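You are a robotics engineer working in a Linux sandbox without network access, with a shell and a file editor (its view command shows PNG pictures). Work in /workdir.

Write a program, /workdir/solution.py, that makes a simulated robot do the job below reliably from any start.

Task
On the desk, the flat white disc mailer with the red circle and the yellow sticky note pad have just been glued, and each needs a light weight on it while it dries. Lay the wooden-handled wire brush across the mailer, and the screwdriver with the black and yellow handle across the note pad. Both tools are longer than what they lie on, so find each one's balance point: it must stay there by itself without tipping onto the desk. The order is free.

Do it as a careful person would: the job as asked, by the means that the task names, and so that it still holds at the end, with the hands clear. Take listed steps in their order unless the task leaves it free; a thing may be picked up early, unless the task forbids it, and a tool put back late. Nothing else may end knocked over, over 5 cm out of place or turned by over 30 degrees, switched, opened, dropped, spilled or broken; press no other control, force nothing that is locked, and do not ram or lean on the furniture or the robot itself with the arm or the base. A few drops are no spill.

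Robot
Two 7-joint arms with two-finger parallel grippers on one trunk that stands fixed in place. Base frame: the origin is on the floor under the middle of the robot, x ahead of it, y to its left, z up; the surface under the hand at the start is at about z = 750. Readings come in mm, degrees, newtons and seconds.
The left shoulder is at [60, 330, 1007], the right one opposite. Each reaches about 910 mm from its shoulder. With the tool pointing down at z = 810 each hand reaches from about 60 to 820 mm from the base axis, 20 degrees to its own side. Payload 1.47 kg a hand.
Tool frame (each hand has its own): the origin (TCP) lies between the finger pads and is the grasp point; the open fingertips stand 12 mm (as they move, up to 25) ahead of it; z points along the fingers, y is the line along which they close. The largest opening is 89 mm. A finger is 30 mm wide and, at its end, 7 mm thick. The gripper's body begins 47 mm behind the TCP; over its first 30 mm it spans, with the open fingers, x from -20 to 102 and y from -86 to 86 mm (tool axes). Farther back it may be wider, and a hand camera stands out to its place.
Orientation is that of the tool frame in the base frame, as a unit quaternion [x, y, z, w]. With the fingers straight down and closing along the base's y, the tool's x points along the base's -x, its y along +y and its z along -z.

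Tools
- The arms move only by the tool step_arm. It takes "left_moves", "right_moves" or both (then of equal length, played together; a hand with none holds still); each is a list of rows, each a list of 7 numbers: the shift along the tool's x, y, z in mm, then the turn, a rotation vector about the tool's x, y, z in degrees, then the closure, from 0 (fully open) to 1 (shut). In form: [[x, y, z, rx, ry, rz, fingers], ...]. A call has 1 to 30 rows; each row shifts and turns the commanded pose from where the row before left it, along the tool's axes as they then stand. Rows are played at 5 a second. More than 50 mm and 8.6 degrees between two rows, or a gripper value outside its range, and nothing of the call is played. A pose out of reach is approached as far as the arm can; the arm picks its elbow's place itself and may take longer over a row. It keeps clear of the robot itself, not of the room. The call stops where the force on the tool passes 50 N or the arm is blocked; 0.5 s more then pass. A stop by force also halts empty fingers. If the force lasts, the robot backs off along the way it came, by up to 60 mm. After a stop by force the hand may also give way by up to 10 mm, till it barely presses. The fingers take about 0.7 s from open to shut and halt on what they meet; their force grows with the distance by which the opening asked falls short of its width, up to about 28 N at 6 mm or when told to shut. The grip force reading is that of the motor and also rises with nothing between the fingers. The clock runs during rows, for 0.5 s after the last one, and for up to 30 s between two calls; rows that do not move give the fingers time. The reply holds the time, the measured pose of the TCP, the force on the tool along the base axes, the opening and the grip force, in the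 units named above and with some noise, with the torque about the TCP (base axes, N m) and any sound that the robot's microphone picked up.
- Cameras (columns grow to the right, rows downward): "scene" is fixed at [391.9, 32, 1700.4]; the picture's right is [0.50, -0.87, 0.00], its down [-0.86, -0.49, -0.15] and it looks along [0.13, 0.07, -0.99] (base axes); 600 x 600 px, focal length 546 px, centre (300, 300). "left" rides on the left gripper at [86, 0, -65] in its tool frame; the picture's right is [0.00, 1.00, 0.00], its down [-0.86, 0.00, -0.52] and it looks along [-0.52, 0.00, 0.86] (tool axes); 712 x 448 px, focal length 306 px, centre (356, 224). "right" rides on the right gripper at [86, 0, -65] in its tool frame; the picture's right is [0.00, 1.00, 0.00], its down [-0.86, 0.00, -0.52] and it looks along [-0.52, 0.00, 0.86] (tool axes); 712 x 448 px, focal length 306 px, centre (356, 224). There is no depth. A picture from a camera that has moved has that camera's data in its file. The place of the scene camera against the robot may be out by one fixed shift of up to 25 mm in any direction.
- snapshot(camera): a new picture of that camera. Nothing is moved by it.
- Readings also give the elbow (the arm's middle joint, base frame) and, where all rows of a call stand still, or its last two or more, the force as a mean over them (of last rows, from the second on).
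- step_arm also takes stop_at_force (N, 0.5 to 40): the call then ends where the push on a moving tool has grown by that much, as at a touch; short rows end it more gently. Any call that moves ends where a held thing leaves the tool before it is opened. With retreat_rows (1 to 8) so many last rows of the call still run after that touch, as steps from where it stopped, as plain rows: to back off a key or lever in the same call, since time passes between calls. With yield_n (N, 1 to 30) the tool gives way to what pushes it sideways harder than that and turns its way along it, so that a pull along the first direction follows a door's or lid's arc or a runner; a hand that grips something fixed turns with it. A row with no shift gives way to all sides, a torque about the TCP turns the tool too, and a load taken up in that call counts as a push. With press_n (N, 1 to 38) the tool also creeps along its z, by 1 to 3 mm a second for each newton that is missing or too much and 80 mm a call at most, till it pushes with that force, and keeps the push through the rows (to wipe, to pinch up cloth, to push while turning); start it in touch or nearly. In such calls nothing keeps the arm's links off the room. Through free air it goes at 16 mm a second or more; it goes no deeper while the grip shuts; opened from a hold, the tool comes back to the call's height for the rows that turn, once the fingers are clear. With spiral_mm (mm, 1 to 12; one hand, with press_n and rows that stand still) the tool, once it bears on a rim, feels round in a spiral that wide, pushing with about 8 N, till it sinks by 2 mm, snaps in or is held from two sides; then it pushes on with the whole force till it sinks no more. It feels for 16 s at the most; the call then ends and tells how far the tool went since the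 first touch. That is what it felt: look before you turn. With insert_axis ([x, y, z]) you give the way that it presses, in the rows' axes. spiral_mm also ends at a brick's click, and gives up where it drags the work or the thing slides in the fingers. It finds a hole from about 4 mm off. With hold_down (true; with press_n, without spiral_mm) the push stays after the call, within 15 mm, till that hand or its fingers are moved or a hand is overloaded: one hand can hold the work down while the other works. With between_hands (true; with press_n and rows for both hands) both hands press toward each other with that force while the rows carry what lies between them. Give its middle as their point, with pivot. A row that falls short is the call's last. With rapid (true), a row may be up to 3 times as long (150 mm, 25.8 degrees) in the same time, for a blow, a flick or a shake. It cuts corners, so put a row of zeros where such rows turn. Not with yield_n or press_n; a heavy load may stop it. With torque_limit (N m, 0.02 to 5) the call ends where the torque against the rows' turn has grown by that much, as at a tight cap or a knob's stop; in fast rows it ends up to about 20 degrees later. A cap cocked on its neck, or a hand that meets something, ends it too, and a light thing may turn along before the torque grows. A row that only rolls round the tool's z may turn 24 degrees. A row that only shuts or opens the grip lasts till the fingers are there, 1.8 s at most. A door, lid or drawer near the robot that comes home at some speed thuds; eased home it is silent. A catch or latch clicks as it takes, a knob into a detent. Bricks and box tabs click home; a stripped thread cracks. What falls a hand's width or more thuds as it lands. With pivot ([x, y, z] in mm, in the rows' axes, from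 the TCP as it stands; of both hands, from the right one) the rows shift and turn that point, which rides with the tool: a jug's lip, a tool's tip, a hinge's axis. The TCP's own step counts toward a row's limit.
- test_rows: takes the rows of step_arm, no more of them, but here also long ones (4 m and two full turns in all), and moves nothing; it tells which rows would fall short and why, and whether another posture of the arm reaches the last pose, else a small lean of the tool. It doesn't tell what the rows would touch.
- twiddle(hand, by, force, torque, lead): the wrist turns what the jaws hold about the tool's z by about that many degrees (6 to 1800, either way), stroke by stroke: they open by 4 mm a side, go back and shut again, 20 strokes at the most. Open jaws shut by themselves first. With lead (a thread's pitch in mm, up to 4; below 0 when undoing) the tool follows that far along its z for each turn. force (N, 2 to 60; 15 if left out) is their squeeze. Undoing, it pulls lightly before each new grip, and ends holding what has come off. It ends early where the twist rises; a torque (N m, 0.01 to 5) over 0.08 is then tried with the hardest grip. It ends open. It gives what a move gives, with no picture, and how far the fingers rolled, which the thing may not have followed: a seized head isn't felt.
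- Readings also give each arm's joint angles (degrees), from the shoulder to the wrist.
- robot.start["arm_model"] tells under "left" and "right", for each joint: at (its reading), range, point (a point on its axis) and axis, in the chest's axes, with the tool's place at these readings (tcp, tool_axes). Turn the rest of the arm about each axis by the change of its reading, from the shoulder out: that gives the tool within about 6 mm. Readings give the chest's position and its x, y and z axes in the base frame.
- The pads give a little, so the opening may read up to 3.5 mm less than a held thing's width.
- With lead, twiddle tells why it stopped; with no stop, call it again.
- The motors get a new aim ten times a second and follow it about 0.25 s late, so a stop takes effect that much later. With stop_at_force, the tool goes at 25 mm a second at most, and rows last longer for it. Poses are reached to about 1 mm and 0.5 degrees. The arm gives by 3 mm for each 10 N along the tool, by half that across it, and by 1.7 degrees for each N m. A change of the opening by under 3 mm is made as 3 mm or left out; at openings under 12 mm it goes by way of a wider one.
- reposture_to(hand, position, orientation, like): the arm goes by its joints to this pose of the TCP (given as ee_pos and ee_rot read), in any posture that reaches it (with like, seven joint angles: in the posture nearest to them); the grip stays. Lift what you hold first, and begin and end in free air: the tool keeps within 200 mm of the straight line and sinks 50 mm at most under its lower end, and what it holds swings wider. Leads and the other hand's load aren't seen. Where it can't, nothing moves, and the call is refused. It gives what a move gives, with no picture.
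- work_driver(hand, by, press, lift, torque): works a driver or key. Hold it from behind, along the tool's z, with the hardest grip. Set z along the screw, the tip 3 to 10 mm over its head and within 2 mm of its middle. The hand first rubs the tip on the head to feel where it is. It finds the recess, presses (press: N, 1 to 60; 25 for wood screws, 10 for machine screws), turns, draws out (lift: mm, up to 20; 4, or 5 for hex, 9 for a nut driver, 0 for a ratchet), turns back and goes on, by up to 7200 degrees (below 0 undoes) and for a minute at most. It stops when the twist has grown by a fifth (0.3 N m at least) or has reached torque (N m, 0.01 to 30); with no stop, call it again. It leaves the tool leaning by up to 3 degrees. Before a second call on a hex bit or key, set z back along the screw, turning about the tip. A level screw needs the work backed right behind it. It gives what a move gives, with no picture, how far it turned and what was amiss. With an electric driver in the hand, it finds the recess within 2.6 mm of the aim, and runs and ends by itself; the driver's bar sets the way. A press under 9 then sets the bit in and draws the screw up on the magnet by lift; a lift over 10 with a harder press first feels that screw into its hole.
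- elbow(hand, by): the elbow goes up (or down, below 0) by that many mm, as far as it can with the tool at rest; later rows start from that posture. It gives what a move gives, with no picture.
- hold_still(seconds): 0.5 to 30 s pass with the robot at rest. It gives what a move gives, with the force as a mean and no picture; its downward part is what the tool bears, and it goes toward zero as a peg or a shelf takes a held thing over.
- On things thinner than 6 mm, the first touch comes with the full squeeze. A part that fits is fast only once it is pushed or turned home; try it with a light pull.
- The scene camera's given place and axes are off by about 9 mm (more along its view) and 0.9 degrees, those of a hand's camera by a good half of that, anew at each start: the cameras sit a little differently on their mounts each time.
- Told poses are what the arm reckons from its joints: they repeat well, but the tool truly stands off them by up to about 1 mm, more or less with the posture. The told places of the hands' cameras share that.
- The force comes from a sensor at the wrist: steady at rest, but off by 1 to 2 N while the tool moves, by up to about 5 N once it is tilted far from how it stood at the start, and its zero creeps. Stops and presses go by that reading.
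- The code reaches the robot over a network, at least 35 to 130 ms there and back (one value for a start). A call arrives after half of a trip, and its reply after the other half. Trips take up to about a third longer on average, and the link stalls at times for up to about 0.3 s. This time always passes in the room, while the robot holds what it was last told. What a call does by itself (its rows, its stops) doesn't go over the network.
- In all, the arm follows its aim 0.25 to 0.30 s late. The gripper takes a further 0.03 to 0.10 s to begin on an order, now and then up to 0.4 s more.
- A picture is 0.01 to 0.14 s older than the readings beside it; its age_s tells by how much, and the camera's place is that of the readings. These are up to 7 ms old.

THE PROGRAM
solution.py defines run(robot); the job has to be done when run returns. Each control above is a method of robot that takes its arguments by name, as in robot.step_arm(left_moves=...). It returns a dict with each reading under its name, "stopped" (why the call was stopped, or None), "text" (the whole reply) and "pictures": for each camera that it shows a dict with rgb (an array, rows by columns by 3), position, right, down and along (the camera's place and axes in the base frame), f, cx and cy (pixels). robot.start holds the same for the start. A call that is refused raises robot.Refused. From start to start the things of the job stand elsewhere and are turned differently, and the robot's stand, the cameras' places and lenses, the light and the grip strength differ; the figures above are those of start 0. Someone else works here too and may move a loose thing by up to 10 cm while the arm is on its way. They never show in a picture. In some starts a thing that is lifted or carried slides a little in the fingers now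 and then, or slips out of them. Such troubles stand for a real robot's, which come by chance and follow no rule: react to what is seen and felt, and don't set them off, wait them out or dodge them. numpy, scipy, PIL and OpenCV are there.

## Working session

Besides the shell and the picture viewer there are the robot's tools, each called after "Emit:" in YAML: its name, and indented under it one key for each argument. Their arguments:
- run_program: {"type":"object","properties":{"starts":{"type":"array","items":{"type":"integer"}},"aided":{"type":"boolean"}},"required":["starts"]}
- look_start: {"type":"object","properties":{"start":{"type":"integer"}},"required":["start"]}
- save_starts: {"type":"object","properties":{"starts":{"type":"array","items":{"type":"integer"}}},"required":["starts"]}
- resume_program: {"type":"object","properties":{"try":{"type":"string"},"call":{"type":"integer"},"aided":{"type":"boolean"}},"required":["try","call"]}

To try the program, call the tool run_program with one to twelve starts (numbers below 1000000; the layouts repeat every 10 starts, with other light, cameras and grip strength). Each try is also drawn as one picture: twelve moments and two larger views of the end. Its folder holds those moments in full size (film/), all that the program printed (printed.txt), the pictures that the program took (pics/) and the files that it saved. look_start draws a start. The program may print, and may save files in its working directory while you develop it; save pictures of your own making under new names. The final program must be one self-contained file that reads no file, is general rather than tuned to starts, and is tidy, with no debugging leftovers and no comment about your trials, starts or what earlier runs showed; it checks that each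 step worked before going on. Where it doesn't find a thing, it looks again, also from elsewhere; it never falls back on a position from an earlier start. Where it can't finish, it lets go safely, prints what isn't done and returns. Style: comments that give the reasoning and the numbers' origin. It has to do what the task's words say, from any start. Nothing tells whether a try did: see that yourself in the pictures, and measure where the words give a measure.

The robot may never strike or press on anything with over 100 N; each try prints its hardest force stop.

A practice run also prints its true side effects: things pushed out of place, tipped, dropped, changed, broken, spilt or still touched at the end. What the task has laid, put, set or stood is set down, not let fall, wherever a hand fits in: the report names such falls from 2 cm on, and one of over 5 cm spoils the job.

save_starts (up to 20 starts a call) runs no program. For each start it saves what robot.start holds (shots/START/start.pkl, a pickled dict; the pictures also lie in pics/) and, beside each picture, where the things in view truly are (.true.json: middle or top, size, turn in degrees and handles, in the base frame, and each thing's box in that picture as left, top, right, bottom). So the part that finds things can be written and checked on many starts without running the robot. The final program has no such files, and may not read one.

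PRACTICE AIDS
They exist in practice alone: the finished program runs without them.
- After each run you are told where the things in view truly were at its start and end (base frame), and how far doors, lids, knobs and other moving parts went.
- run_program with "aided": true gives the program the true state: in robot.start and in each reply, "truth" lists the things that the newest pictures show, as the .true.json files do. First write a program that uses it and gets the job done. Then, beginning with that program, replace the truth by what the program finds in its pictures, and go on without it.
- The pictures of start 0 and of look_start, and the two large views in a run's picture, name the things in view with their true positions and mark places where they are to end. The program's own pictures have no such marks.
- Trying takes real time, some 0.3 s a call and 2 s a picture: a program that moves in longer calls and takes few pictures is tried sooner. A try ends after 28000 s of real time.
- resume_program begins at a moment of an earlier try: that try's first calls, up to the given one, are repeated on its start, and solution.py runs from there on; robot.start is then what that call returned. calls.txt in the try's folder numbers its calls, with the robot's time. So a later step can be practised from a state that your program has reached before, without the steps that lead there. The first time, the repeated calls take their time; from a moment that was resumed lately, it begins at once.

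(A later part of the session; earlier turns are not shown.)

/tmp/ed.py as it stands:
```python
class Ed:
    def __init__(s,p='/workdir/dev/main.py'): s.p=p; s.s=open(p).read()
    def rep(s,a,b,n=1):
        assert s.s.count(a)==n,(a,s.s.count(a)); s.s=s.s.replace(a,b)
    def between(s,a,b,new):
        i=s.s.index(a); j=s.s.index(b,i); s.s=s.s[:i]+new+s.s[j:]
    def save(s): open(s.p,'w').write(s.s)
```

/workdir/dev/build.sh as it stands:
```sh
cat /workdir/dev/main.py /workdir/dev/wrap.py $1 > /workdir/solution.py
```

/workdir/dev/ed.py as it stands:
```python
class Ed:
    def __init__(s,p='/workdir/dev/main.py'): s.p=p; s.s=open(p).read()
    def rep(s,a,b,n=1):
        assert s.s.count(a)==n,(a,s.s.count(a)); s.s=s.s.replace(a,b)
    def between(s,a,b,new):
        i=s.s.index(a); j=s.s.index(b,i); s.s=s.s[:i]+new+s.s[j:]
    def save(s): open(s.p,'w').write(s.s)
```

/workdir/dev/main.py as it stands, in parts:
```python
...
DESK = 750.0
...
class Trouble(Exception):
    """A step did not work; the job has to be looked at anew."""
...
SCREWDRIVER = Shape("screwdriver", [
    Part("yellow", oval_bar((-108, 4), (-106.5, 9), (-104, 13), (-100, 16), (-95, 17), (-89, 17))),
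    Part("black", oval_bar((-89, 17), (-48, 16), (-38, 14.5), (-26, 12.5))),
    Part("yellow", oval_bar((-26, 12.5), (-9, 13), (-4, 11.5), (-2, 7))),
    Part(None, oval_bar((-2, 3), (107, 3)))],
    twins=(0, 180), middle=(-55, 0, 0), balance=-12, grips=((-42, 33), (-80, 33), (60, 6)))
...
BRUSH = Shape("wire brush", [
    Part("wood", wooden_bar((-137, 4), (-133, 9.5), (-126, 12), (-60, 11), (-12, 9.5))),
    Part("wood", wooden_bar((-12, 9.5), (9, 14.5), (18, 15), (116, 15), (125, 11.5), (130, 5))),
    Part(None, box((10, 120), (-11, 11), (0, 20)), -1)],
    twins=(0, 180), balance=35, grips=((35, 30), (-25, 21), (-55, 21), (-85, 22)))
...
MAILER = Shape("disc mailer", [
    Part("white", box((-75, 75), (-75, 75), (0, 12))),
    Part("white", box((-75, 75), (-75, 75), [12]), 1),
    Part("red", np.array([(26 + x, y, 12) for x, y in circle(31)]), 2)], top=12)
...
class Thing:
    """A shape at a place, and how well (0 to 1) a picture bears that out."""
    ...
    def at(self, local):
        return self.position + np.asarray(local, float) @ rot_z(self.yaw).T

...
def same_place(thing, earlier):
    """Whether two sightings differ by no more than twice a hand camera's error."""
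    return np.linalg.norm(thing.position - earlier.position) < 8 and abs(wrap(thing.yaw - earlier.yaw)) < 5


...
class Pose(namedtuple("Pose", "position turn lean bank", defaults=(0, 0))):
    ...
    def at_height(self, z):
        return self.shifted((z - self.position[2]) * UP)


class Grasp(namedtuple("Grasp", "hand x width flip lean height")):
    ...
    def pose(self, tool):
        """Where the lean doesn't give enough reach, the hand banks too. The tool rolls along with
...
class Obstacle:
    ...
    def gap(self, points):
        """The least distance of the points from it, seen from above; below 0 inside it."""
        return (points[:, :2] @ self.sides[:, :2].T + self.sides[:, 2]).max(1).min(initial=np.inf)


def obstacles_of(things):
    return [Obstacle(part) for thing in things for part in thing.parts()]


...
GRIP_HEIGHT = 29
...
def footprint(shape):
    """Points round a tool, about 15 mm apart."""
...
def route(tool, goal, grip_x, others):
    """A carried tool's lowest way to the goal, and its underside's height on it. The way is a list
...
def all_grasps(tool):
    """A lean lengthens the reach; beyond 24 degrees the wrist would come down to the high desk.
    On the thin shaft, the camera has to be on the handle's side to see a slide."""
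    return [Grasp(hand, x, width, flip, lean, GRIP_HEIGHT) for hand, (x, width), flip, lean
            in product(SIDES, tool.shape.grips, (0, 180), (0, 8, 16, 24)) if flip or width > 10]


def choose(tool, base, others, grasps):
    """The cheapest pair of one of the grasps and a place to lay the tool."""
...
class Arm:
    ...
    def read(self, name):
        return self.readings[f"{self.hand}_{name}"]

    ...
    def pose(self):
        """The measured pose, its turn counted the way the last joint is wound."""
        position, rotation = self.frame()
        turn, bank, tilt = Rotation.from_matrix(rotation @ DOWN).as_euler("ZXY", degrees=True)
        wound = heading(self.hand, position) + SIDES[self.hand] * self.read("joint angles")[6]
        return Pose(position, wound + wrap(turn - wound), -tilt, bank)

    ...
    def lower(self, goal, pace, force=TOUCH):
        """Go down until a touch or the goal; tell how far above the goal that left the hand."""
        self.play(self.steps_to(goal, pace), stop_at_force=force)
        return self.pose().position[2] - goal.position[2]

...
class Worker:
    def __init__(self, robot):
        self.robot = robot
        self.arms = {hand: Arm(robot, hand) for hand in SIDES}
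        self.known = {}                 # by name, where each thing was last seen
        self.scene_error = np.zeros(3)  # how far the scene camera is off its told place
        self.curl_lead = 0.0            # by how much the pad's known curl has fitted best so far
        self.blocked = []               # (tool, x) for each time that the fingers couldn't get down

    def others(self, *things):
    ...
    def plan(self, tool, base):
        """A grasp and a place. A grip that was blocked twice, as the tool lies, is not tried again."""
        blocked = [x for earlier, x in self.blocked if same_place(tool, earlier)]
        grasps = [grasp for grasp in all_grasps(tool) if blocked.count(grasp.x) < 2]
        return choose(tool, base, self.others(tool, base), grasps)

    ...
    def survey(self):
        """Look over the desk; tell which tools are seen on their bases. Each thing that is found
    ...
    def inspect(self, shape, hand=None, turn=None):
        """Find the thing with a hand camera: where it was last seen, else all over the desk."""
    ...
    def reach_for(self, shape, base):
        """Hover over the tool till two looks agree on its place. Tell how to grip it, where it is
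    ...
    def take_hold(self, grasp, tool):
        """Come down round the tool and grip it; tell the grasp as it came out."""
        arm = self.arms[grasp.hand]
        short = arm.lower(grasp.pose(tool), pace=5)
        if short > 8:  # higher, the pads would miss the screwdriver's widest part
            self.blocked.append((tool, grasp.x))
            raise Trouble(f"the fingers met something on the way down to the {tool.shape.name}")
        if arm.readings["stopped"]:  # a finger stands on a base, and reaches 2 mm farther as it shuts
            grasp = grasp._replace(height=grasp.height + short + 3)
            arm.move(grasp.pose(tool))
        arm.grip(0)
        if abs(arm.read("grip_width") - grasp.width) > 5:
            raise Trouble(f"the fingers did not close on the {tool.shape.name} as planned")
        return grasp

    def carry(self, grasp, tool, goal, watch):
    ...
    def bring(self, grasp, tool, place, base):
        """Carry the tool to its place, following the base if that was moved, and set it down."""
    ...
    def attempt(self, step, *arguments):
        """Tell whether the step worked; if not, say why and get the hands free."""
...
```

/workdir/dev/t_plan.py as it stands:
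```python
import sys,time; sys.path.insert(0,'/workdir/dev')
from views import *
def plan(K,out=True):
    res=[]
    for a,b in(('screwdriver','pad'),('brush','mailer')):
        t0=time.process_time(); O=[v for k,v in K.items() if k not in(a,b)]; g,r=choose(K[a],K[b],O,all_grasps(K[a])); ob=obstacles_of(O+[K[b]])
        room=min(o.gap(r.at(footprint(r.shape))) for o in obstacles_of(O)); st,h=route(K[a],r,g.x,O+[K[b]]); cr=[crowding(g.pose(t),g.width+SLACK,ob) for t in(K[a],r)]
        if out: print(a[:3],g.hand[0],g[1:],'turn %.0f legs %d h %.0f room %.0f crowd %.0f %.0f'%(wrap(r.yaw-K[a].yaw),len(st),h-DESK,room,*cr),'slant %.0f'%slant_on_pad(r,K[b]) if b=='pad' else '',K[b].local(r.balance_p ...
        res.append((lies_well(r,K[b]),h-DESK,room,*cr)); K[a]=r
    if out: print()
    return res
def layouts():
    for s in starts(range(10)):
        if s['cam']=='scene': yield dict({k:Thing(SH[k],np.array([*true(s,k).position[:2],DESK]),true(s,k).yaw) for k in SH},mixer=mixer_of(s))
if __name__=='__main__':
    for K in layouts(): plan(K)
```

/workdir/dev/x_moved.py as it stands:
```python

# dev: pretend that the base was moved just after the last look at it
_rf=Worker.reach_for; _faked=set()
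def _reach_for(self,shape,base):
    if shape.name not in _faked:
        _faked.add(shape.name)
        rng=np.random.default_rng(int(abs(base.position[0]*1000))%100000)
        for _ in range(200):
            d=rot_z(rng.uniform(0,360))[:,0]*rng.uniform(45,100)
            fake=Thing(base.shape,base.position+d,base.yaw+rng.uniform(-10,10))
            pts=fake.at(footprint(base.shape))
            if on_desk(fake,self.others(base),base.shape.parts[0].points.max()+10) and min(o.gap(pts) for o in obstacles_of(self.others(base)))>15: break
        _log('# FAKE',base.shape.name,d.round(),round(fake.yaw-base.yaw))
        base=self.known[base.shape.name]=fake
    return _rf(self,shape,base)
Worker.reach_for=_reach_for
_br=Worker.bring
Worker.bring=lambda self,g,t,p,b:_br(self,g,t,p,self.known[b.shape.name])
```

View /tmp/s.png

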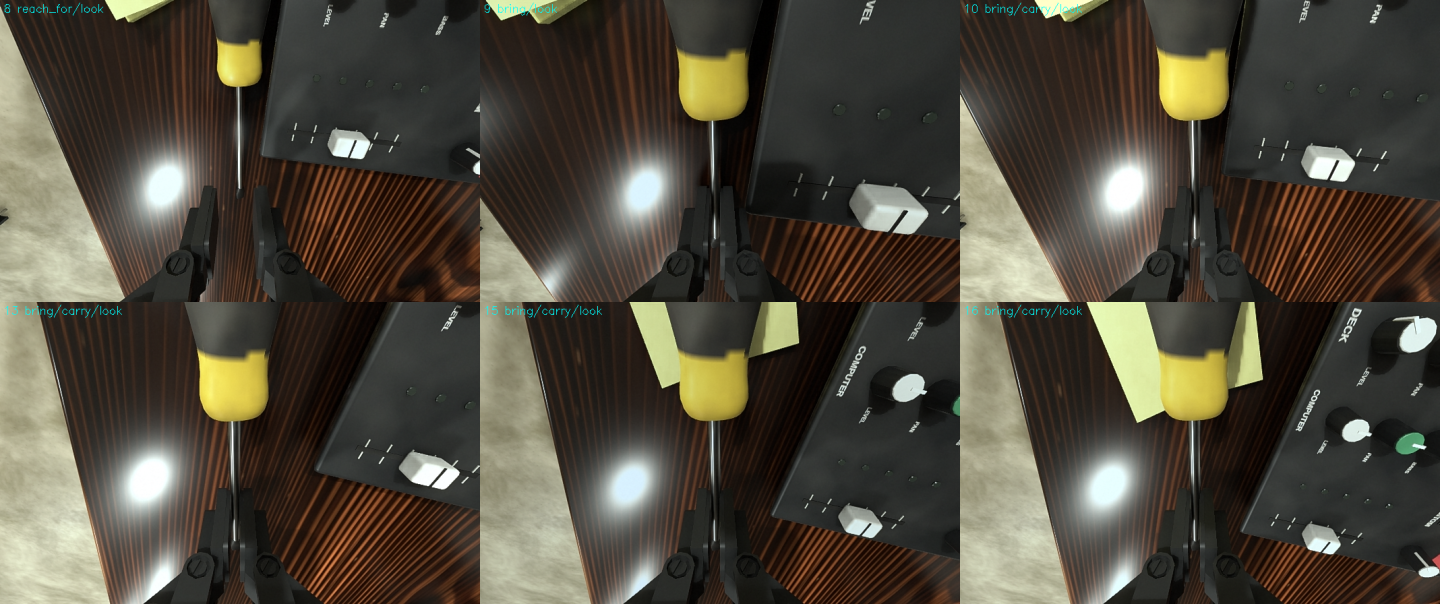

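```bash
cd /workdir; cat > /tmp/e.py <<'E'
import sys; sys.path.insert(0,'/workdir/dev')
from ed import Ed
e=Ed()
e.rep("at_height(DESK + GRIP_HEIGHT - 4), pace","at_height(height - 4), pace")
e.rep("if excess > watch.sag + 6 and","if excess > max(watch.sag, 0) + 6 and")
e.save()
E
python3 /tmp/e.py; cp dev/main.py dev/main_v5.py
cat dev/x_moved.py > dev/x_blindmove.py; echo "Worker.moved_to=lambda *a:None" >> dev/x_blindmove.py; sh dev/build.sh dev/x_blindmove.py
```

```text
(no output)
```

Emit:
run_program:
  starts: [6]
  aided: true

```text
start 6: the program ran to its end; ended at 407 s after 263 calls; force stops 0; side effects: none; picture: runs/026_start6/film.png
truly, at the start (base frame, mm): flat screwdriver middle [396.0, -21.0, 765.0], turned 79.0 degrees; sticky note pad middle [446.0, -320.0, 753.0], turned -62.0 degrees; wire brush middle [719.0, 117.0, 770.0], turned -179.0 degrees; disc mailer middle [599.0, -67.0, 756.0], turned 36.0 degrees; audio mixer computer level knob middle [533.0, -344.0, 788.0], turned to 135.0 degrees (shut 0.0, open 270.0); audio mixer deck level knob middle [533.0, -306.0, 788.0], turned to 0.0 degrees (shut 0.0, open 270.0); audio mixer computer pan knob middle [558.0, -344.0, 791.0], turned to 135.0 degrees (shut 0.0, open 270.0); audio mixer deck pan knob middle [558.0, -306.0, 791.0], turned to 135.0 degrees (shut 0.0, open 270.0); audio mixer guest level knob middle [533.0, -268.0, 788.0], turned to 0.0 degrees (shut 0.0, open 270.0); audio mixer guest pan knob middle [558.0, -268.0, 791.0], turned to 135.0 degrees (shut 0.0, open 270.0); audio mixer computer bass knob middle [583.0, -344.0, 794.0], turned to 135.0 degrees (shut 0.0, open 270.0); audio mixer deck bass knob middle [583.0, -306.0, 794.0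], turned to 135.0 degrees (shut 0.0, open 270.0); audio mixer mic level knob middle [533.0, -230.0, 788.0], turned to 0.0 degrees (shut 0.0, open 270.0); audio mixer main fader middle [559.0, -422.0, 792.0], slid to 30.0 (shut 0.0, open 60.0); audio mixer guest bass knob middle [583.0, -268.0, 794.0], turned to 135.0 degrees (shut 0.0, open 270.0); audio mixer mic pan knob middle [558.0, -230.0, 791.0], turned to 135.0 degrees (shut 0.0, open 270.0)
truly, at the end (base frame, mm): flat screwdriver middle [466.0, -331.0, 771.0], turned -77.0 degrees; sticky note pad middle [447.0, -320.0, 753.0], turned -62.0 degrees; wire brush middle [638.0, -70.0, 782.0], turned -179.0 degrees; disc mailer middle [599.0, -67.0, 756.0], turned 36.0 degrees; audio mixer computer level knob middle [533.0, -344.0, 788.0], turned to 135.0 degrees (shut 0.0, open 270.0); audio mixer main fader middle [559.0, -422.0, 792.0], slid to 30.0 (shut 0.0, open 60.0); audio mixer deck level knob middle [533.0, -306.0, 788.0], turned to 0.0 degrees (shut 0.0, open 270.0); audio mixer computer pan knob middle [558.0, -344.0, 791.0], turned to 135.0 degrees (shut 0.0, open 270.0); audio mixer deck pan knob middle [558.0, -306.0, 791.0], turned to 135.0 degrees (shut 0.0, open 270.0); audio mixer guest level knob middle [533.0, -268.0, 788.0], turned to 0.0 degrees (shut 0.0, open 270.0); audio mixer computer bass knob middle [583.0, -344.0, 794.0], turned to 135.0 degrees (shut 0.0, open 270.0); audio mixer guest pan knob middle [558.0, -268.0, 791.0], turned to 135.0 degrees (shut 0.0, open 270.0); audio mixer deck bass knob middle [583.0, -306.0, 794.0], turned to 135.0 degrees (shut 0.0, open 270.0); audio mixer mic level knob middle [533.0, -230.0, 788.0], turned to 0.0 degrees (shut 0.0, open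 270.0); audio mixer computer treble knob middle [609.0, -344.0, 797.0], turned to 135.0 degrees (shut 0.0, open 270.0); audio mixer phones knob middle [629.0, -422.0, 799.0], turned to 0.0 degrees (shut 0.0, open 270.0)
truly, parts that move: audio mixer computer level knob turns from 0 (shut) to 270 (open) degrees: 135 at the start, 135 to 135 on the way, 135 at the end; audio mixer deck level knob turns from 0 (shut) to 270 (open) degrees: 0 at the start, 0 to 0 on the way, 0 at the end; audio mixer computer pan knob turns from 0 (shut) to 270 (open) degrees: 135 at the start, 135 to 135 on the way, 135 at the end; audio mixer deck pan knob turns from 0 (shut) to 270 (open) degrees: 135 at the start, 135 to 135 on the way, 135 at the end; audio mixer guest level knob turns from 0 (shut) to 270 (open) degrees: 0 at the start, 0 to 0 on the way, 0 at the end; audio mixer guest pan knob turns from 0 (shut) to 270 (open) degrees: 135 at the start, 135 to 135 on the way, 135 at the end; audio mixer computer bass knob turns from 0 (shut) to 270 (open) degrees: 135 at the start, 135 to 135 on the way, 135 at the end; audio mixer deck bass knob turns from 0 (shut) to 270 (open) degrees: 135 at the start, 135 to 135 on the way, 135 at the end
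Setback: something lay where the screwdriver was to go.
Setback: the wire brush is not seen to lie well.
Setback: the fingers did not close on the wire brush as planned.
Done: the screwdriver across the note pad.
Done: the wire brush across the disc mailer.
```

```bash
cd /workdir; python3 dev/carry.py '026*'; grep -n 'TRUTH wire\|find wire\|take_hold\|choose' runs/026_start6/log.txt | tail -42 | head -32 | cut -c1-165
```

```text
026_start6 
  60.9 ('right', -42, 33, 0, 0, 29) w33.1 <z38 t0>.................. <z34 t1> [<lambda> touch z47 w33.1] [<lambda> touch z47 w33.1]. <z38 t0>................ <z15 t1> [get_free touch z29 w33.1]
  179.7 ('right', -42, 33, 0, 0, 29) w33.1 <z39 t1>.................. <z21 t2> [<lambda> touch z35 w32.9].
  261.6 ('left', 35, 30, 180, 8, 29) w29.5 <z42 t1>..... 2/1.. <z32 t0> [<lambda> touch z41 w29.5]. <z22 t16>
  335.0 ('right', -25, 21, 180, 8, 29) w26.4
  378.8 ('right', -25, 21, 180, 8, 29) w25.9 <z44 t16>..... <z32 t15> [<lambda> touch z39 w25.9] 2/0 <z32 t0>
345:# TRUTH wire brush [718.0, 96.0, 791.0] -180.0 -> [717.0, 75.0, 791.0] -179.0 tilt 0  inhand [36.1 -0.  14.9]
349:# TRUTH wire brush [717.0, 75.0, 791.0] -179.0 -> [715.0, 53.0, 792.0] -179.0 tilt 1  inhand [35.5 -0.2 14.1]
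353:# TRUTH wire brush [715.0, 53.0, 792.0] -179.0 -> [714.0, 31.0, 792.0] -180.0 tilt 0  inhand [35.7  0.4 14.2]
357:# TRUTH wire brush [714.0, 31.0, 792.0] -180.0 -> [712.0, 9.0, 792.0] -180.0 tilt 0  inhand [36.4  0.5 14.3]
362:# TRUTH wire brush [713.0, 9.0, 793.0] -180.0 -> [710.0, -13.0, 794.0] 180.0 tilt 1  inhand [35.6  0.3 14.9]
366:# TRUTH wire brush [710.0, -13.0, 794.0] 180.0 -> [710.0, -34.0, 792.0] 180.0 tilt 0  inhand [36.2 -0.5 14.5]
370:# TRUTH wire brush [710.0, -34.0, 792.0] 180.0 -> [710.0, -34.0, 782.0] 180.0 tilt 0  inhand [36.2 -0.2 14.3]
375:# TRUTH wire brush [710.0, -34.0, 782.0] 180.0 -> [713.0, -32.0, 772.0] 180.0 tilt 16 
381:# find wire brush [701.9 -29.  762. ] -179.7 s=0.42 ERR [12.1 -3. ] 0.3 tilt 16 (1.4s)
388:# find wire brush [711.2 -22.6 750. ] 179.1 s=0.56 ERR [ 2.8 -9.4] -0.9 tilt 16 (1.3s)
391:# choose ('right', -25, 21, 180, 16, 29) -> [632. -61. 762.] -180 (0.1s)
398:# find wire brush [706.2 -30.4 750. ] -179.8 s=0.49 ERR [ 7.8 -1.5] 0.2 tilt 16 (1.5s)
400:# choose ('right', -25, 21, 180, 8, 29) -> [634. -67. 762.] -180 (0.1s)
403:# find wire brush [713.8 -31.4 750. ] -178.8 s=0.28 ERR [ 0.2 -0.6] 1.2 tilt 16 (5.0s)
404:# choose ('right', -25, 21, 180, 16, 29) -> [634. -67. 762.] -180 (0.1s)
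407:# find wire brush [707.1 -30.2 750. ] -179.4 s=0.29 ERR [ 6.9 -1.8] 0.6 tilt 16 (5.8s)
408:# choose ('right', -25, 21, 180, 16, 29) -> [634. -67. 762.] -180 (0.1s)
411:# find wire brush [705.4 -30.3 750. ] -179.5 s=0.28 ERR [ 8.6 -1.7] 0.5 tilt 16 (4.5s)
412:# choose ('right', -25, 21, 180, 8, 29) -> [634. -67. 762.] -180 (0.1s)
414:    333.8 r take_hold/lower [730.7, -30.1, 777.8] F [-0.2, -0.2, 0.1] w 36.7 [27, 63, -4, 52, 0, 57, 25] 
415:    335.0 r take_hold/grip [730.8, -30.1, 777.9] F [0.2, -0.3, 0.1] w 26.4 [27, 63, -4, 52, 0, 57, 25] 
416:# TRUTH wire brush [714.0, -32.0, 772.0] 180.0 -> [714.0, -32.0, 772.0] 180.0 tilt 15  inhand [-17.5   1.8   3.5]
424:# find wire brush [711.4 -22.1 750. ] 179.1 s=0.58 ERR [ 2.6 -9.9] -0.9 tilt 15 (1.1s)
427:# choose ('right', -25, 21, 180, 16, 29) -> [632. -61. 762.] -180 (0.1s)
434:# find wire brush [706.  -29.7 750. ] -179.9 s=0.49 ERR [ 8.  -2.3] 0.1 tilt 15 (1.4s)
436:# choose ('right', -25, 21, 180, 8, 29) -> [634. -67. 762.] -180 (0.0s)
439:# find wire brush [715.1 -31.  750. ] -178.7 s=0.29 ERR [-1.1 -1. ] 1.3 tilt 15 (5.1s)
440:# choose ('right', -25, 21, 180, 16, 29) -> [634. -67. 762.] -180 (0.1s)
443:# find wire brush [706.5 -29.7 750. ] -179.6 s=0.29 ERR [ 7.5 -2.3] 0.4 tilt 15 (5.0s)
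444:# choose ('right', -25, 21, 180, 8, 29) -> [634. -67. 762.] -180 (0.1s)
446:    377.4 r take_hold/lower [731.4, -30.9, 779.1] F [0.0, -0.4, -0.1] w 37.2 [27, 64, -4, 52, 0, 57, 25] 
447:    378.8 r take_hold/grip [731.4, -30.9, 779.1] F [0.3, -0.2, 0.1] w 25.9 [27, 64, -4, 52, 0, 57, 25] 
```

```bash
cd /workdir; cat > /tmp/e.py <<'E'
import sys; sys.path.insert(0,'/workdir/dev')
from ed import Ed
e=Ed()
e.rep("        self.blocked = []               # (tool, x) for each time that the fingers couldn't get down\n","        self.misses = []                # (tool, x) of each grip that failed\n")
e.rep('''        """A grasp and a place. A grip that was blocked twice, as the tool lies, is not tried again."""
        blocked = [x for earlier, x in self.blocked if same_place(tool, earlier)]
        grasps = [grasp for grasp in all_grasps(tool) if blocked.count(grasp.x) < 2]
''','''        """A grasp and a place. A grip that has failed twice, as the tool lies, is not tried again."""
        failed = [x for earlier, x in self.misses if same_place(tool, earlier)]
        grasps = [grasp for grasp in all_grasps(tool) if failed.count(grasp.x) < 2]
''')
e.rep("            self.blocked.append((tool, grasp.x))\n","")
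e.rep("        short = arm.lower(grasp.pose(tool), pace=5)\n","        self.misses.append((tool, grasp.x))  # till it has worked\n        short = arm.lower(grasp.pose(tool), pace=5)\n")
e.rep('''        if abs(arm.read("grip_width") - grasp.width) > 5:
            raise Trouble(f"the fingers did not close on the {tool.shape.name} as planned")
        return grasp
''','''        if not -5 < arm.read("grip_width") - grasp.width < 10:  # a tool that lies aslant is wider
            raise Trouble(f"the fingers did not close on the {tool.shape.name} as planned")
        self.misses.pop()
        return grasp._replace(width=arm.read("grip_width"))
''')
e.save()
E
python3 /tmp/e.py; cp dev/main.py dev/main_v5.py; sh dev/build.sh dev/x_moved.py
```

```text
(no output)
```

Emit:
run_program:
  starts: [0,6,13,19]
  aided: true

```text
start 0: the program ran to its end; ended at 186 s after 125 calls; force stops 0; side effects: none; picture: runs/027_start0/film.png
truly, at the start (base frame, mm): flat screwdriver middle [469.0, 165.0, 765.0], turned 92.0 degrees; sticky note pad middle [448.0, -13.0, 753.0], turned -44.0 degrees; wire brush middle [742.0, 184.0, 770.0], turned -10.0 degrees; disc mailer middle [712.0, 30.0, 756.0], turned 116.0 degrees; audio mixer mic level knob middle [583.0, -130.0, 788.0], turned to 0.0 degrees (shut 0.0, open 270.0); remote control power key middle [714.0, 423.0, 976.0], slid to -0.0 (shut 0.0, open 3.0); audio mixer guest level knob middle [583.0, -168.0, 788.0], turned to 0.0 degrees (shut 0.0, open 270.0); audio mixer mic pan knob middle [608.0, -130.0, 791.0], turned to 135.0 degrees (shut 0.0, open 270.0); audio mixer guest pan knob middle [608.0, -168.0, 791.0], turned to 135.0 degrees (shut 0.0, open 270.0); audio mixer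 mic bass knob middle [633.0, -130.0, 794.0], turned to 135.0 degrees (shut 0.0, open 270.0); audio mixer deck level knob middle [583.0, -206.0, 788.0], turned to 0.0 degrees (shut 0.0, open 270.0); audio mixer guest bass knob middle [633.0, -168.0, 794.0], turned to 135.0 degrees (shut 0.0, open 270.0); audio mixer deck pan knob middle [608.0, -206.0, 791.0], turned to 135.0 degrees (shut 0.0, open 270.0); remote control input key middle [751.0, 416.0, 976.0], slid to -0.0 (shut 0.0, open 3.0); audio mixer mic treble knob middle [659.0, -130.0, 797.0], turned to 135.0 degrees (shut 0.0, open 270.0); audio mixer computer level knob middle [583.0, -244.0, 788.0], turned to 135.0 degrees (shut 0.0, open 270.0)
truly, at the end (base frame, mm): flat screwdriver middle [444.0, 8.0, 771.0], turned 140.0 degrees; sticky note pad middle [448.0, -13.0, 753.0], turned -44.0 degrees; wire brush middle [673.0, 34.0, 782.0], turned -10.0 degrees; disc mailer middle [712.0, 30.0, 756.0], turned 116.0 degrees; remote control power key middle [714.0, 423.0, 976.0], slid to -0.0 (shut 0.0, open 3.0)
truly, parts that move: audio mixer mic level knob turns from 0 (shut) to 270 (open) degrees: 0 at the start, 0 to 0 on the way, 0 at the end; remote control power key slides from 0 (shut) to 3 (open) mm: -0 at the start, -0 to -0 on the way, -0 at the end; audio mixer guest level knob turns from 0 (shut) to 270 (open) degrees: 0 at the start, 0 to 0 on the way, 0 at the end; audio mixer mic pan knob turns from 0 (shut) to 270 (open) degrees: 135 at the start, 135 to 135 on the way, 135 at the end; audio mixer guest pan knob turns from 0 (shut) to 270 (open) degrees: 135 at the start, 135 to 135 on the way, 135 at the end; audio mixer mic bass knob turns from 0 (shut) to 270 (open) degrees: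 135 at the start, 135 to 135 on the way, 135 at the end; audio mixer deck level knob turns from 0 (shut) to 270 (open) degrees: 0 at the start, 0 to 0 on the way, 0 at the end; audio mixer guest bass knob turns from 0 (shut) to 270 (open) degrees: 135 at the start, 135 to 135 on the way, 135 at the end
Done: the screwdriver across the note pad.
Done: the wire brush across the disc mailer.

start 6: the program ran to its end; ended at 233 s after 146 calls; force stops 0; side effects: none; picture: runs/027_start6/film.png
truly, at the start (base frame, mm): flat screwdriver middle [396.0, -21.0, 765.0], turned 79.0 degrees; sticky note pad middle [446.0, -320.0, 753.0], turned -62.0 degrees; wire brush middle [719.0, 117.0, 770.0], turned -179.0 degrees; disc mailer middle [599.0, -67.0, 756.0], turned 36.0 degrees; audio mixer computer level knob middle [533.0, -344.0, 788.0], turned to 135.0 degrees (shut 0.0, open 270.0); audio mixer deck level knob middle [533.0, -306.0, 788.0], turned to 0.0 degrees (shut 0.0, open 270.0); audio mixer computer pan knob middle [558.0, -344.0, 791.0], turned to 135.0 degrees (shut 0.0, open 270.0); audio mixer deck pan knob middle [558.0, -306.0, 791.0], turned to 135.0 degrees (shut 0.0, open 270.0); audio mixer guest level knob middle [533.0, -268.0, 788.0], turned to 0.0 degrees (shut 0.0, open 270.0); audio mixer guest pan knob middle [558.0, -268.0, 791.0], turned to 135.0 degrees (shut 0.0, open 270.0); audio mixer computer bass knob middle [583.0, -344.0, 794.0], turned to 135.0 degrees (shut 0.0, open 270.0); audio mixer deck bass knob middle [583.0, -306.0, 794.0], turned to 135.0 degrees (shut 0.0, open 270.0); audio mixer mic level knob middle [533.0, -230.0, 788.0], turned to 0.0 degrees (shut 0.0, open 270.0); audio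 mixer main fader middle [559.0, -422.0, 792.0], slid to 30.0 (shut 0.0, open 60.0); audio mixer guest bass knob middle [583.0, -268.0, 794.0], turned to 135.0 degrees (shut 0.0, open 270.0); audio mixer mic pan knob middle [558.0, -230.0, 791.0], turned to 135.0 degrees (shut 0.0, open 270.0)
truly, at the end (base frame, mm): flat screwdriver middle [446.0, -295.0, 771.0], turned 108.0 degrees; sticky note pad middle [443.0, -321.0, 753.0], turned -64.0 degrees; wire brush middle [636.0, -65.0, 782.0], turned 180.0 degrees; disc mailer middle [599.0, -67.0, 756.0], turned 36.0 degrees; audio mixer computer level knob middle [533.0, -344.0, 788.0], turned to 135.0 degrees (shut 0.0, open 270.0); audio mixer main fader middle [559.0, -422.0, 792.0], slid to 30.0 (shut 0.0, open 60.0); audio mixer deck level knob middle [533.0, -306.0, 788.0], turned to 0.0 degrees (shut 0.0, open 270.0); audio mixer computer pan knob middle [558.0, -344.0, 791.0], turned to 135.0 degrees (shut 0.0, open 270.0); audio mixer deck pan knob middle [558.0, -306.0, 791.0], turned to 135.0 degrees (shut 0.0, open 270.0); audio mixer guest level knob middle [533.0, -268.0, 788.0], turned to 0.0 degrees (shut 0.0, open 270.0); audio mixer computer bass knob middle [583.0, -344.0, 794.0], turned to 135.0 degrees (shut 0.0, open 270.0); audio mixer guest pan knob middle [558.0, -268.0, 791.0], turned to 135.0 degrees (shut 0.0, open 270.0); audio mixer deck bass knob middle [583.0, -306.0, 794.0], turned to 135.0 degrees (shut 0.0, open 270.0); audio mixer mic level knob middle [533.0, -230.0, 788.0], turned to 0.0 degrees (shut 0.0, open 270.0); audio mixer computer treble knob middle [609.0, -344.0, 797.0], turned to 135.0 degrees (shut 0.0, open 270.0); audio mixer phones knob middle [629.0, -422.0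, 799.0], turned to 0.0 degrees (shut 0.0, open 270.0)
truly, parts that move: audio mixer computer level knob turns from 0 (shut) to 270 (open) degrees: 135 at the start, 135 to 135 on the way, 135 at the end; audio mixer deck level knob turns from 0 (shut) to 270 (open) degrees: 0 at the start, 0 to 0 on the way, 0 at the end; audio mixer computer pan knob turns from 0 (shut) to 270 (open) degrees: 135 at the start, 135 to 135 on the way, 135 at the end; audio mixer deck pan knob turns from 0 (shut) to 270 (open) degrees: 135 at the start, 135 to 135 on the way, 135 at the end; audio mixer guest level knob turns from 0 (shut) to 270 (open) degrees: 0 at the start, 0 to 0 on the way, 0 at the end; audio mixer guest pan knob turns from 0 (shut) to 270 (open) degrees: 135 at the start, 135 to 135 on the way, 135 at the end; audio mixer computer bass knob turns from 0 (shut) to 270 (open) degrees: 135 at the start, 135 to 135 on the way, 135 at the end; audio mixer deck bass knob turns from 0 (shut) to 270 (open) degrees: 135 at the start, 135 to 135 on the way, 135 at the end
Setback: the wire brush is not seen to lie well.
Done: the screwdriver across the note pad.
Done: the wire brush across the disc mailer.

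start 13: the program ran to its end; ended at 228 s after 156 calls; force stops 0; side effects: none; picture: runs/027_start13/film.png
truly, at the start (base frame, mm): flat screwdriver middle [387.0, 106.0, 765.0], turned 91.0 degrees; sticky note pad middle [351.0, -159.0, 753.0], turned -34.0 degrees; wire brush middle [629.0, 202.0, 770.0], turned 11.0 degrees; disc mailer middle [521.0, 54.0, 756.0], turned -174.0 degrees; audio mixer mic level knob middle [483.0, -130.0, 788.0], turned to 0.0 degrees (shut 0.0, open 270.0); audio mixer mic pan knob middle [508.0, -130.0, 791.0], turned to 135.0 degrees (shut 0.0, open 270.0); audio mixer guest level knob middle [483.0, -168.0, 788.0], turned to 0.0 degrees (shut 0.0, open 270.0); audio mixer mic bass knob middle [533.0, -130.0, 794.0], turned to 135.0 degrees (shut 0.0, open 270.0); audio mixer guest pan knob middle [508.0, -168.0, 791.0], turned to 135.0 degrees (shut 0.0, open 270.0); audio mixer guest bass knob middle [533.0, -168.0, 794.0], turned to 135.0 degrees (shut 0.0, open 270.0); audio mixer mic treble knob middle [559.0, -130.0, 797.0], turned to 135.0 degrees (shut 0.0, open 270.0); audio mixer deck level knob middle [483.0, -206.0, 788.0], turned to 0.0 degrees (shut 0.0, open 270.0); audio mixer deck pan knob middle [508.0, -206.0, 791.0], turned to 135.0 degrees (shut 0.0, open 270.0); audio mixer guest treble knob middle [559.0, -168.0, 797.0], turned to 135.0 degrees (shut 0.0, open 270.0); audio mixer deck bass knob middle [533.0, -206.0, 794.0], turned to 135.0 degrees (shut 0.0, open 270.0); audio mixer mic gain knob middle [584.0, -130.0, 800.0], turned to 0.0 degrees (shut 0.0, open 270.0)
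truly, at the end (base frame, mm): flat screwdriver middle [344.0, -138.0, 771.0], turned 150.0 degrees; sticky note pad middle [351.0, -159.0, 753.0], turned -34.0 degrees; wire brush middle [489.0, 49.0, 782.0], turned 10.0 degrees; disc mailer middle [521.0, 54.0, 756.0], turned -174.0 degrees; remote control power key middle [614.0, 423.0, 976.0], slid to -0.0 (shut 0.0, open 3.0); remote control input key middle [651.0, 416.0, 976.0], slid to -0.0 (shut 0.0, open 3.0); audio mixer main fader middle [509.0, -322.0, 792.0], slid to 30.0 (shut 0.0, open 60.0); audio mixer computer level knob middle [483.0, -244.0, 788.0], turned to 135.0 degrees (shut 0.0, open 270.0); remote control louder key middle [685.0, 410.0, 976.0], slid to -0.0 (shut 0.0, open 3.0); audio mixer computer pan knob middle [508.0, -244.0, 791.0], turned to 135.0 degrees (shut 0.0, open 270.0); remote control middle [685.0, 410.0, 963.0], turned 80.0 degrees; audio mixer phones knob middle [579.0, -322.0, 799.0], turned to 0.0 degrees (shut 0.0, open 270.0); audio mixer deck level knob middle [483.0, -206.0, 788.0], turned to 0.0 degrees (shut 0.0, open 270.0); audio mixer computer bass knob middle [533.0, -244.0, 794.0], turned to 135.0 degrees (shut 0.0, open 270.0); audio mixer deck pan knob middle [508.0, -206.0, 791.0], turned to 135.0 degrees (shut 0.0, open 270.0); audio mixer phantom key middle [582.0, -287.0, 796.0], slid to -0.0 (shut 0.0, open 3.0)
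truly, parts that move: audio mixer mic level knob turns from 0 (shut) to 270 (open) degrees: 0 at the start, 0 to 0 on the way, 0 at the end; audio mixer mic pan knob turns from 0 (shut) to 270 (open) degrees: 135 at the start, 135 to 135 on the way, 135 at the end; audio mixer guest level knob turns from 0 (shut) to 270 (open) degrees: 0 at the start, 0 to 0 on the way, 0 at the end; audio mixer mic bass knob turns from 0 (shut) to 270 (open) degrees: 135 at the start, 135 to 135 on the way, 135 at the end; audio mixer guest pan knob turns from 0 (shut) to 270 (open) degrees: 135 at the start, 135 to 135 on the way, 135 at the end; audio mixer guest bass knob turns from 0 (shut) to 270 (open) degrees: 135 at the start, 135 to 135 on the way, 135 at the end; audio mixer mic treble knob turns from 0 (shut) to 270 (open) degrees: 135 at the start, 135 to 135 on the way, 135 at the end; audio mixer deck level knob turns from 0 (shut) to 270 (open) degrees: 0 at the start, 0 to 0 on the way, 0 at the end
Setback: the wire brush slid in the fingers.
Done: the screwdriver across the note pad.
Done: the wire brush across the disc mailer.

start 19: the program ran to its end; ended at 166 s after 114 calls; force stops 0; side effects: none; picture: runs/027_start19/film.png
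truly, at the start (base frame, mm): flat screwdriver middle [420.0, 30.0, 765.0], turned 90.0 degrees; sticky note pad middle [437.0, -184.0, 753.0], turned -26.0 degrees; wire brush middle [729.0, 125.0, 770.0], turned -179.0 degrees; disc mailer middle [643.0, -13.0, 756.0], turned 149.0 degrees; audio mixer mic level knob middle [533.0, -180.0, 788.0], turned to 0.0 degrees (shut 0.0, open 270.0); audio mixer guest level knob middle [533.0, -218.0, 788.0], turned to 0.0 degrees (shut 0.0, open 270.0); audio mixer mic pan knob middle [558.0, -180.0, 791.0], turned to 135.0 degrees (shut 0.0, open 270.0); audio mixer guest pan knob middle [558.0, -218.0, 791.0], turned to 135.0 degrees (shut 0.0, open 270.0); audio mixer mic bass knob middle [583.0, -180.0, 794.0], turned to 135.0 degrees (shut 0.0, open 270.0); audio mixer deck level knob middle [533.0, -256.0, 788.0], turned to 0.0 degrees (shut 0.0, open 270.0); audio mixer guest bass knob middle [583.0, -218.0, 794.0], turned to 135.0 degrees (shut 0.0, open 270.0); audio mixer deck pan knob middle [558.0, -256.0, 791.0], turned to 135.0 degrees (shut 0.0, open 270.0); audio mixer mic treble knob middle [609.0, -180.0, 797.0], turned to 135.0 degrees (shut 0.0, open 270.0); audio mixer computer level knob middle [533.0, -294.0, 788.0], turned to 135.0 degrees (shut 0.0, open 270.0); audio mixer deck bass knob middle [583.0, -256.0, 794.0], turned to 135.0 degrees (shut 0.0, open 270.0); audio mixer guest treble knob middle [609.0, -218.0, 797.0], turned to 135.0 degrees (shut 0.0, open 270.0)
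truly, at the end (base frame, mm): flat screwdriver middle [416.0, -150.0, 771.0], turned 139.0 degrees; sticky note pad middle [438.0, -188.0, 753.0], turned -27.0 degrees; wire brush middle [683.0, -14.0, 782.0], turned 180.0 degrees; disc mailer middle [643.0, -13.0, 756.0], turned 149.0 degrees; audio mixer main fader middle [559.0, -372.0, 792.0], slid to 30.0 (shut 0.0, open 60.0); audio mixer computer level knob middle [533.0, -294.0, 788.0], turned to 135.0 degrees (shut 0.0, open 270.0); audio mixer computer pan knob middle [558.0, -294.0, 791.0], turned to 135.0 degrees (shut 0.0, open 270.0); audio mixer deck level knob middle [533.0, -256.0, 788.0], turned to 0.0 degrees (shut 0.0, open 270.0); audio mixer computer bass knob middle [583.0, -294.0, 794.0], turned to 135.0 degrees (shut 0.0, open 270.0); audio mixer deck pan knob middle [558.0, -256.0, 791.0], turned to 135.0 degrees (shut 0.0, open 270.0)
truly, parts that move: audio mixer mic level knob turns from 0 (shut) to 270 (open) degrees: 0 at the start, 0 to 0 on the way, 0 at the end; audio mixer guest level knob turns from 0 (shut) to 270 (open) degrees: 0 at the start, 0 to 0 on the way, 0 at the end; audio mixer mic pan knob turns from 0 (shut) to 270 (open) degrees: 135 at the start, 135 to 135 on the way, 135 at the end; audio mixer guest pan knob turns from 0 (shut) to 270 (open) degrees: 135 at the start, 135 to 135 on the way, 135 at the end; audio mixer mic bass knob turns from 0 (shut) to 270 (open) degrees: 135 at the start, 135 to 135 on the way, 135 at the end; audio mixer deck level knob turns from 0 (shut) to 270 (open) degrees: 0 at the start, 0 to 0 on the way, 0 at the end; audio mixer guest bass knob turns from 0 (shut) to 270 (open) degrees: 135 at the start, 135 to 135 on the way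, 135 at the end; audio mixer deck pan knob turns from 0 (shut) to 270 (open) degrees: 135 at the start, 135 to 135 on the way, 135 at the end
Done: the screwdriver across the note pad.
Done: the wire brush across the disc mailer.
```

```bash
cd /workdir; python3 dev/carry.py '027*'; for r in 6 19; do echo == $r; grep -B3 'TRUTH sticky' runs/027_start$r/log.txt | cut -c1-175; grep 'choose\|FAKE\|lies_well' runs/027_start$r/log.txt | uniq | cut -c1-90; done; grep 'find disc' runs/027_start6/log.txt | cut -c1-120
```

```text
027_start0  <z15 t1>
  60.5 ('left', -42, 33, 180, 0, 29) w33.1 <z37 t1>........... <z43 t2>...... <z22 t1> [<lambda> touch z35 w32.8].
  140.2 ('left', 35, 30, 0, 8, 29) w29.6 <z44 t1>.............. <z32 t1>.
027_start13  <z16 t11> <z16 t7> <z15 t0>
  53.5 ('left', -42, 33, 180, 0, 29) w33.3 <z33 t1>............... <z36 t1>........... <z22 t1> [<lambda> touch z35 w33.3].
  146.7 ('left', 35, 30, 0, 0, 29) w29.6 <z42 t0>.. <z20 t0> 23/23 [get_free touch z52 w30.1] [get_free touch z52 w30.1]
  192.1 ('left', 35, 30, 0, 0, 29) w29.6 <z41 t1>........ <z32 t0> [<lambda> touch z41 w29.6].
027_start19  <z15 t1>
  50.3 ('left', -42, 33, 180, 0, 29) w33.2 <z36 t1>......... <note MOVED 6>. <z41 t1> <note MOVED 5>.... <z21 t1> [<lambda> touch z36 w33.2].
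  121.5 ('left', 35, 30, 180, 0, 29) w29.5 <z41 t1>. <z44 t1>. <z41 t1>........... <z32 t0> [<lambda> touch z41 w29.5].
027_start6  <z15 t1>
  59.4 ('right', -42, 33, 0, 0, 29) w33.1 <z44 t1>........... <z36 t2>..... <z21 t2> [<lambda> touch z35 w32.9]. <note MOVED 3>
  133.3 ('left', 35, 30, 180, 8, 29) w29.5 <z41 t0>..... 3/2 <z46 t0>. <z40 t0>.... <z32 t0> [<lambda> touch z42 w29.5].
  206.1 ('left', 35, 30, 180, 0, 29) w29.5 <z41 t1>.... <z32 t0> [<lambda> touch z41 w29.5].
== 6
  snap 26 right <lambda>/bring/look
# update -0.7 0 (0.1s)
# TRUTH flat screwdriver [449.0, -294.0, 771.0] 108.0 -> [446.0, -295.0, 771.0] 108.0 tilt 0 
# TRUTH sticky note pad [446.0, -320.0, 753.0] -62.0 -> [443.0, -321.0, 753.0] -64.0 tilt 0 
# choose ('right', -42, 33, 180, 0, 29) -> [ 423. -322.  756.] -127 slant 25 (0.1s)
# lies_well False [-276.3   86.     0. ] (0.0s)
# FAKE note pad [-7. 90.  0.] -8
# choose ('right', -42, 33, 0, 0, 29) -> [ 447. -209.  756.] 105 slant -5 (0.0s)
# choose ('right', -42, 33.1, 0, 0, 29) -> [ 450. -294.  756.] 107 slant -5 (0.0s)
# lies_well True [-9.  13.3  6. ] (0.0s)
# choose ('left', 35, 30, 180, 0, 29) -> [632. -61. 762.] -180 (0.1s)
# lies_well False [173.9 101.1   0. ] (0.0s)
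# FAKE disc mailer [72. 31.  0.] -9
# choose ('left', 35, 30, 180, 8, 29) -> [707. -35. 762.] -180 (0.1s)
# choose ('left', 35, 29.5, 180, 8, 29) -> [679. -31. 762.] -180 (0.0s)
# lies_well False [56.5  2.6 12. ] (0.0s)
# choose ('left', 35, 30, 180, 0, 29) -> [632. -61. 762.] -180 (0.1s)
# lies_well False [57.1  2.8 12. ] (0.0s)
# choose ('left', 35, 30, 180, 0, 29) -> [634. -66. 762.] -180 (0.0s)
# choose ('left', 35, 30, 180, 0, 29) -> [634. -66. 762.] -180 (0.1s)
# lies_well True [ 0.2  1.8 12. ] (0.0s)
== 19
  snap 18 left <lambda>/bring/carry/look
# update -0.0 0 (0.1s)
# TRUTH flat screwdriver [403.0, -184.0, 785.0] 143.0 -> [402.0, -201.0, 786.0] 146.0 tilt 1  inhand [-42.3  -1.2  15.1]
# TRUTH sticky note pad [437.0, -185.0, 753.0] -27.0 -> [437.0, -188.0, 758.0] -27.0 tilt 7  inhand [-20.  -31.1  43. ]
--
# find note pad [ 436.  -180.1  750. ] -24.9 s=0.38 ERR [-4.5  6.6] 2.1 tilt 7 (0.6s)
# choose ('left', -42, 33.2, 180, 0, 29) -> [ 415. -150.  756.] 140 slant -15 (0.0s)
# TRUTH flat screwdriver [402.0, -201.0, 786.0] 146.0 -> [403.0, -201.0, 791.0] 146.0 tilt 1  inhand [-42.2  -1.   14.5]
# TRUTH sticky note pad [437.0, -188.0, 758.0] -27.0 -> [438.0, -188.0, 753.0] -27.0 tilt 0  inhand [-19.6 -30.8  52.4]
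# choose ('left', -42, 33, 180, 0, 29) -> [ 428. -163.  756.] 58 slant 5 (0.0s)
# lies_well False [-103.4  172.     0. ] (0.0s)
# FAKE note pad [-19. -43.   0.] -2
# choose ('left', -42, 33, 180, 0, 29) -> [ 402. -202.  756.] 147 slant -5 (0.1s)
# choose ('left', -42, 33.2, 180, 0, 29) -> [ 415. -150.  756.] 140 slant -15 (0.0s)
# lies_well True [-24.5  21.2   6. ] (0.0s)
# choose ('left', 35, 30, 180, 0, 29) -> [677.  -8. 762.] -180 (0.0s)
# lies_well False [  27.3 -143.5    0. ] (0.0s)
# FAKE disc mailer [-57. -13.   0.] -5
# choose ('left', 35, 30, 180, 0, 29) -> [621. -28. 762.] -180 (0.1s)
# choose ('left', 35, 30, 180, 0, 29) -> [621. -28. 762.] -180 (0.0s)
# choose ('left', 35, 29.5, 180, 0, 29) -> [679. -13. 762.] -180 (0.0s)
# lies_well True [-2.  -1.2 12. ] (0.0s)
# find disc mailer [596.8 -60.7 750. ] 35.8 s=0.69 ERR [1.9 6.4] -0.2 tilt 0 (2.0s)
# find disc mailer [596.8 -60.7 750. ] 35.8 s=0.69 ERR [1.9 6.4] -0.2 tilt 0 (1.9s)
# find disc mailer [599.5 -65.7 750. ] 35.7 s=0.70 ERR [1.2 0.8] -0.3 tilt 0 (1.7s)
# find disc mailer None (1.9s)
# find disc mailer None (1.8s)
# find disc mailer None (2.0s)
# find disc mailer [643.8 -31.5 750. ] -144.3 s=0.13 ERR [57.2  2.4] 179.7 tilt 0 (1.9s)
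# find disc mailer None (1.9s)
# find disc mailer [599.2 -65.4 750. ] 35.7 s=0.65 ERR [1.1 1.2] -0.3 tilt 0 (1.6s)
# find disc mailer [596.6 -61.1 750. ] 35.7 s=0.70 ERR [1.5 6.2] -0.3 tilt 0 (1.8s)
# find disc mailer [599.3 -65.7 750. ] 35.8 s=0.47 ERR [1.  0.9] -0.2 tilt 0 (1.7s)
# find disc mailer None (1.6s)
# find disc mailer [599.3 -64.8 750. ] 36.2 s=0.62 ERR [1.5 1.6] 0.2 tilt 0 (1.5s)
# find disc mailer [597.  -60.5 750. ] 35.3 s=0.67 ERR [2.2 6.4] -0.7 tilt 0 (1.5s)
```

```bash
cd /workdir; cat > dev/x_multi.py <<'E'

# dev: a different hardship for each layout
_tb=Worker.take_bearings
def _take_bearings(self):
    p=self.robot.start['truth']; T={x['name']:x for x in (p['things'] if isinstance(p,dict) else p)}
    key=tuple(int(v) for v in T['flat screwdriver']['centre'][:2])
    mode={(469,165):'blind',(442,39):'far',(483,131):'butt',(387,106):'shaft',(405,-58):'shaft',(420,30):'butt'}.get(key,'blind')
    print('MODE',mode)
    if mode=='blind':
        sc=Worker.scene
        def scene(s):
            v=sc(s); v.clear[:]=0; return v
        Worker.scene=scene
    if mode=='butt': SCREWDRIVER.grips=SCREWDRIVER.grips[1:2]
    if mode=='shaft': SCREWDRIVER.grips=SCREWDRIVER.grips[2:]
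    _tb(self)
    if mode=='far':
        self.survey()
        for goal in (Thing(BRUSH,np.array([740.,95,750]),60),Thing(BRUSH,np.array([815.,85,750]),90)):
            for _ in range(5):
                def go():
                    base=self.inspect(MAILER,'left'); t=self.inspect(BRUSH,'left',self.known[BRUSH.name].yaw)
                    real=globals()['rests']; globals()['rests']=lambda *a:[(goal,0)]
                    try: g,t,p=self.reach_for(BRUSH,base)
                    finally: globals()['rests']=real
                    self.bring(self.take_hold(g,t),t,p,base)
                if self.attempt(go): break
        self.misses.clear()
Worker.take_bearings=_take_bearings
E
sh dev/build.sh dev/x_multi.py; python3 - <<'E'
import sys; sys.path.insert(0,'/workdir/dev')
from t_plan import *; import main
K=list(layouts())[4]; t=K['brush']; O=[K['mixer'],K['pad'],K['screwdriver']]; real=main.rests
for goal in (Thing(BRUSH,np.array([740.,95,750]),60),Thing(BRUSH,np.array([815.,85,750]),90),None):
    main.rests=(lambda *a:[(goal,0)]) if goal else real
    g,p=choose(t,K['mailer'],O,all_grasps(t)); print(g,g.pose(t).bank,g.pose(p).bank,p.position,p.yaw,route(t,p,g.x,O+[K['mailer']])[1],min(o.gap(p.at(footprint(BRUSH))) for o in obstacles_of(O) if o.bottom<800)); t=p
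E
```

```text
Grasp(hand='left', x=35, width=30, flip=0, lean=16, height=29) 0 0 [740.  95. 750.] 60 772.0 83.35451968153191
Grasp(hand='left', x=35, width=30, flip=0, lean=0, height=29) -6 -18 [815.  85. 750.] 90 760.0 57.0
Grasp(hand='left', x=35, width=30, flip=180, lean=8, height=29) 18 0 [568.5         10.68911087 762.        ] 60 772.0 31.398961031952012
```

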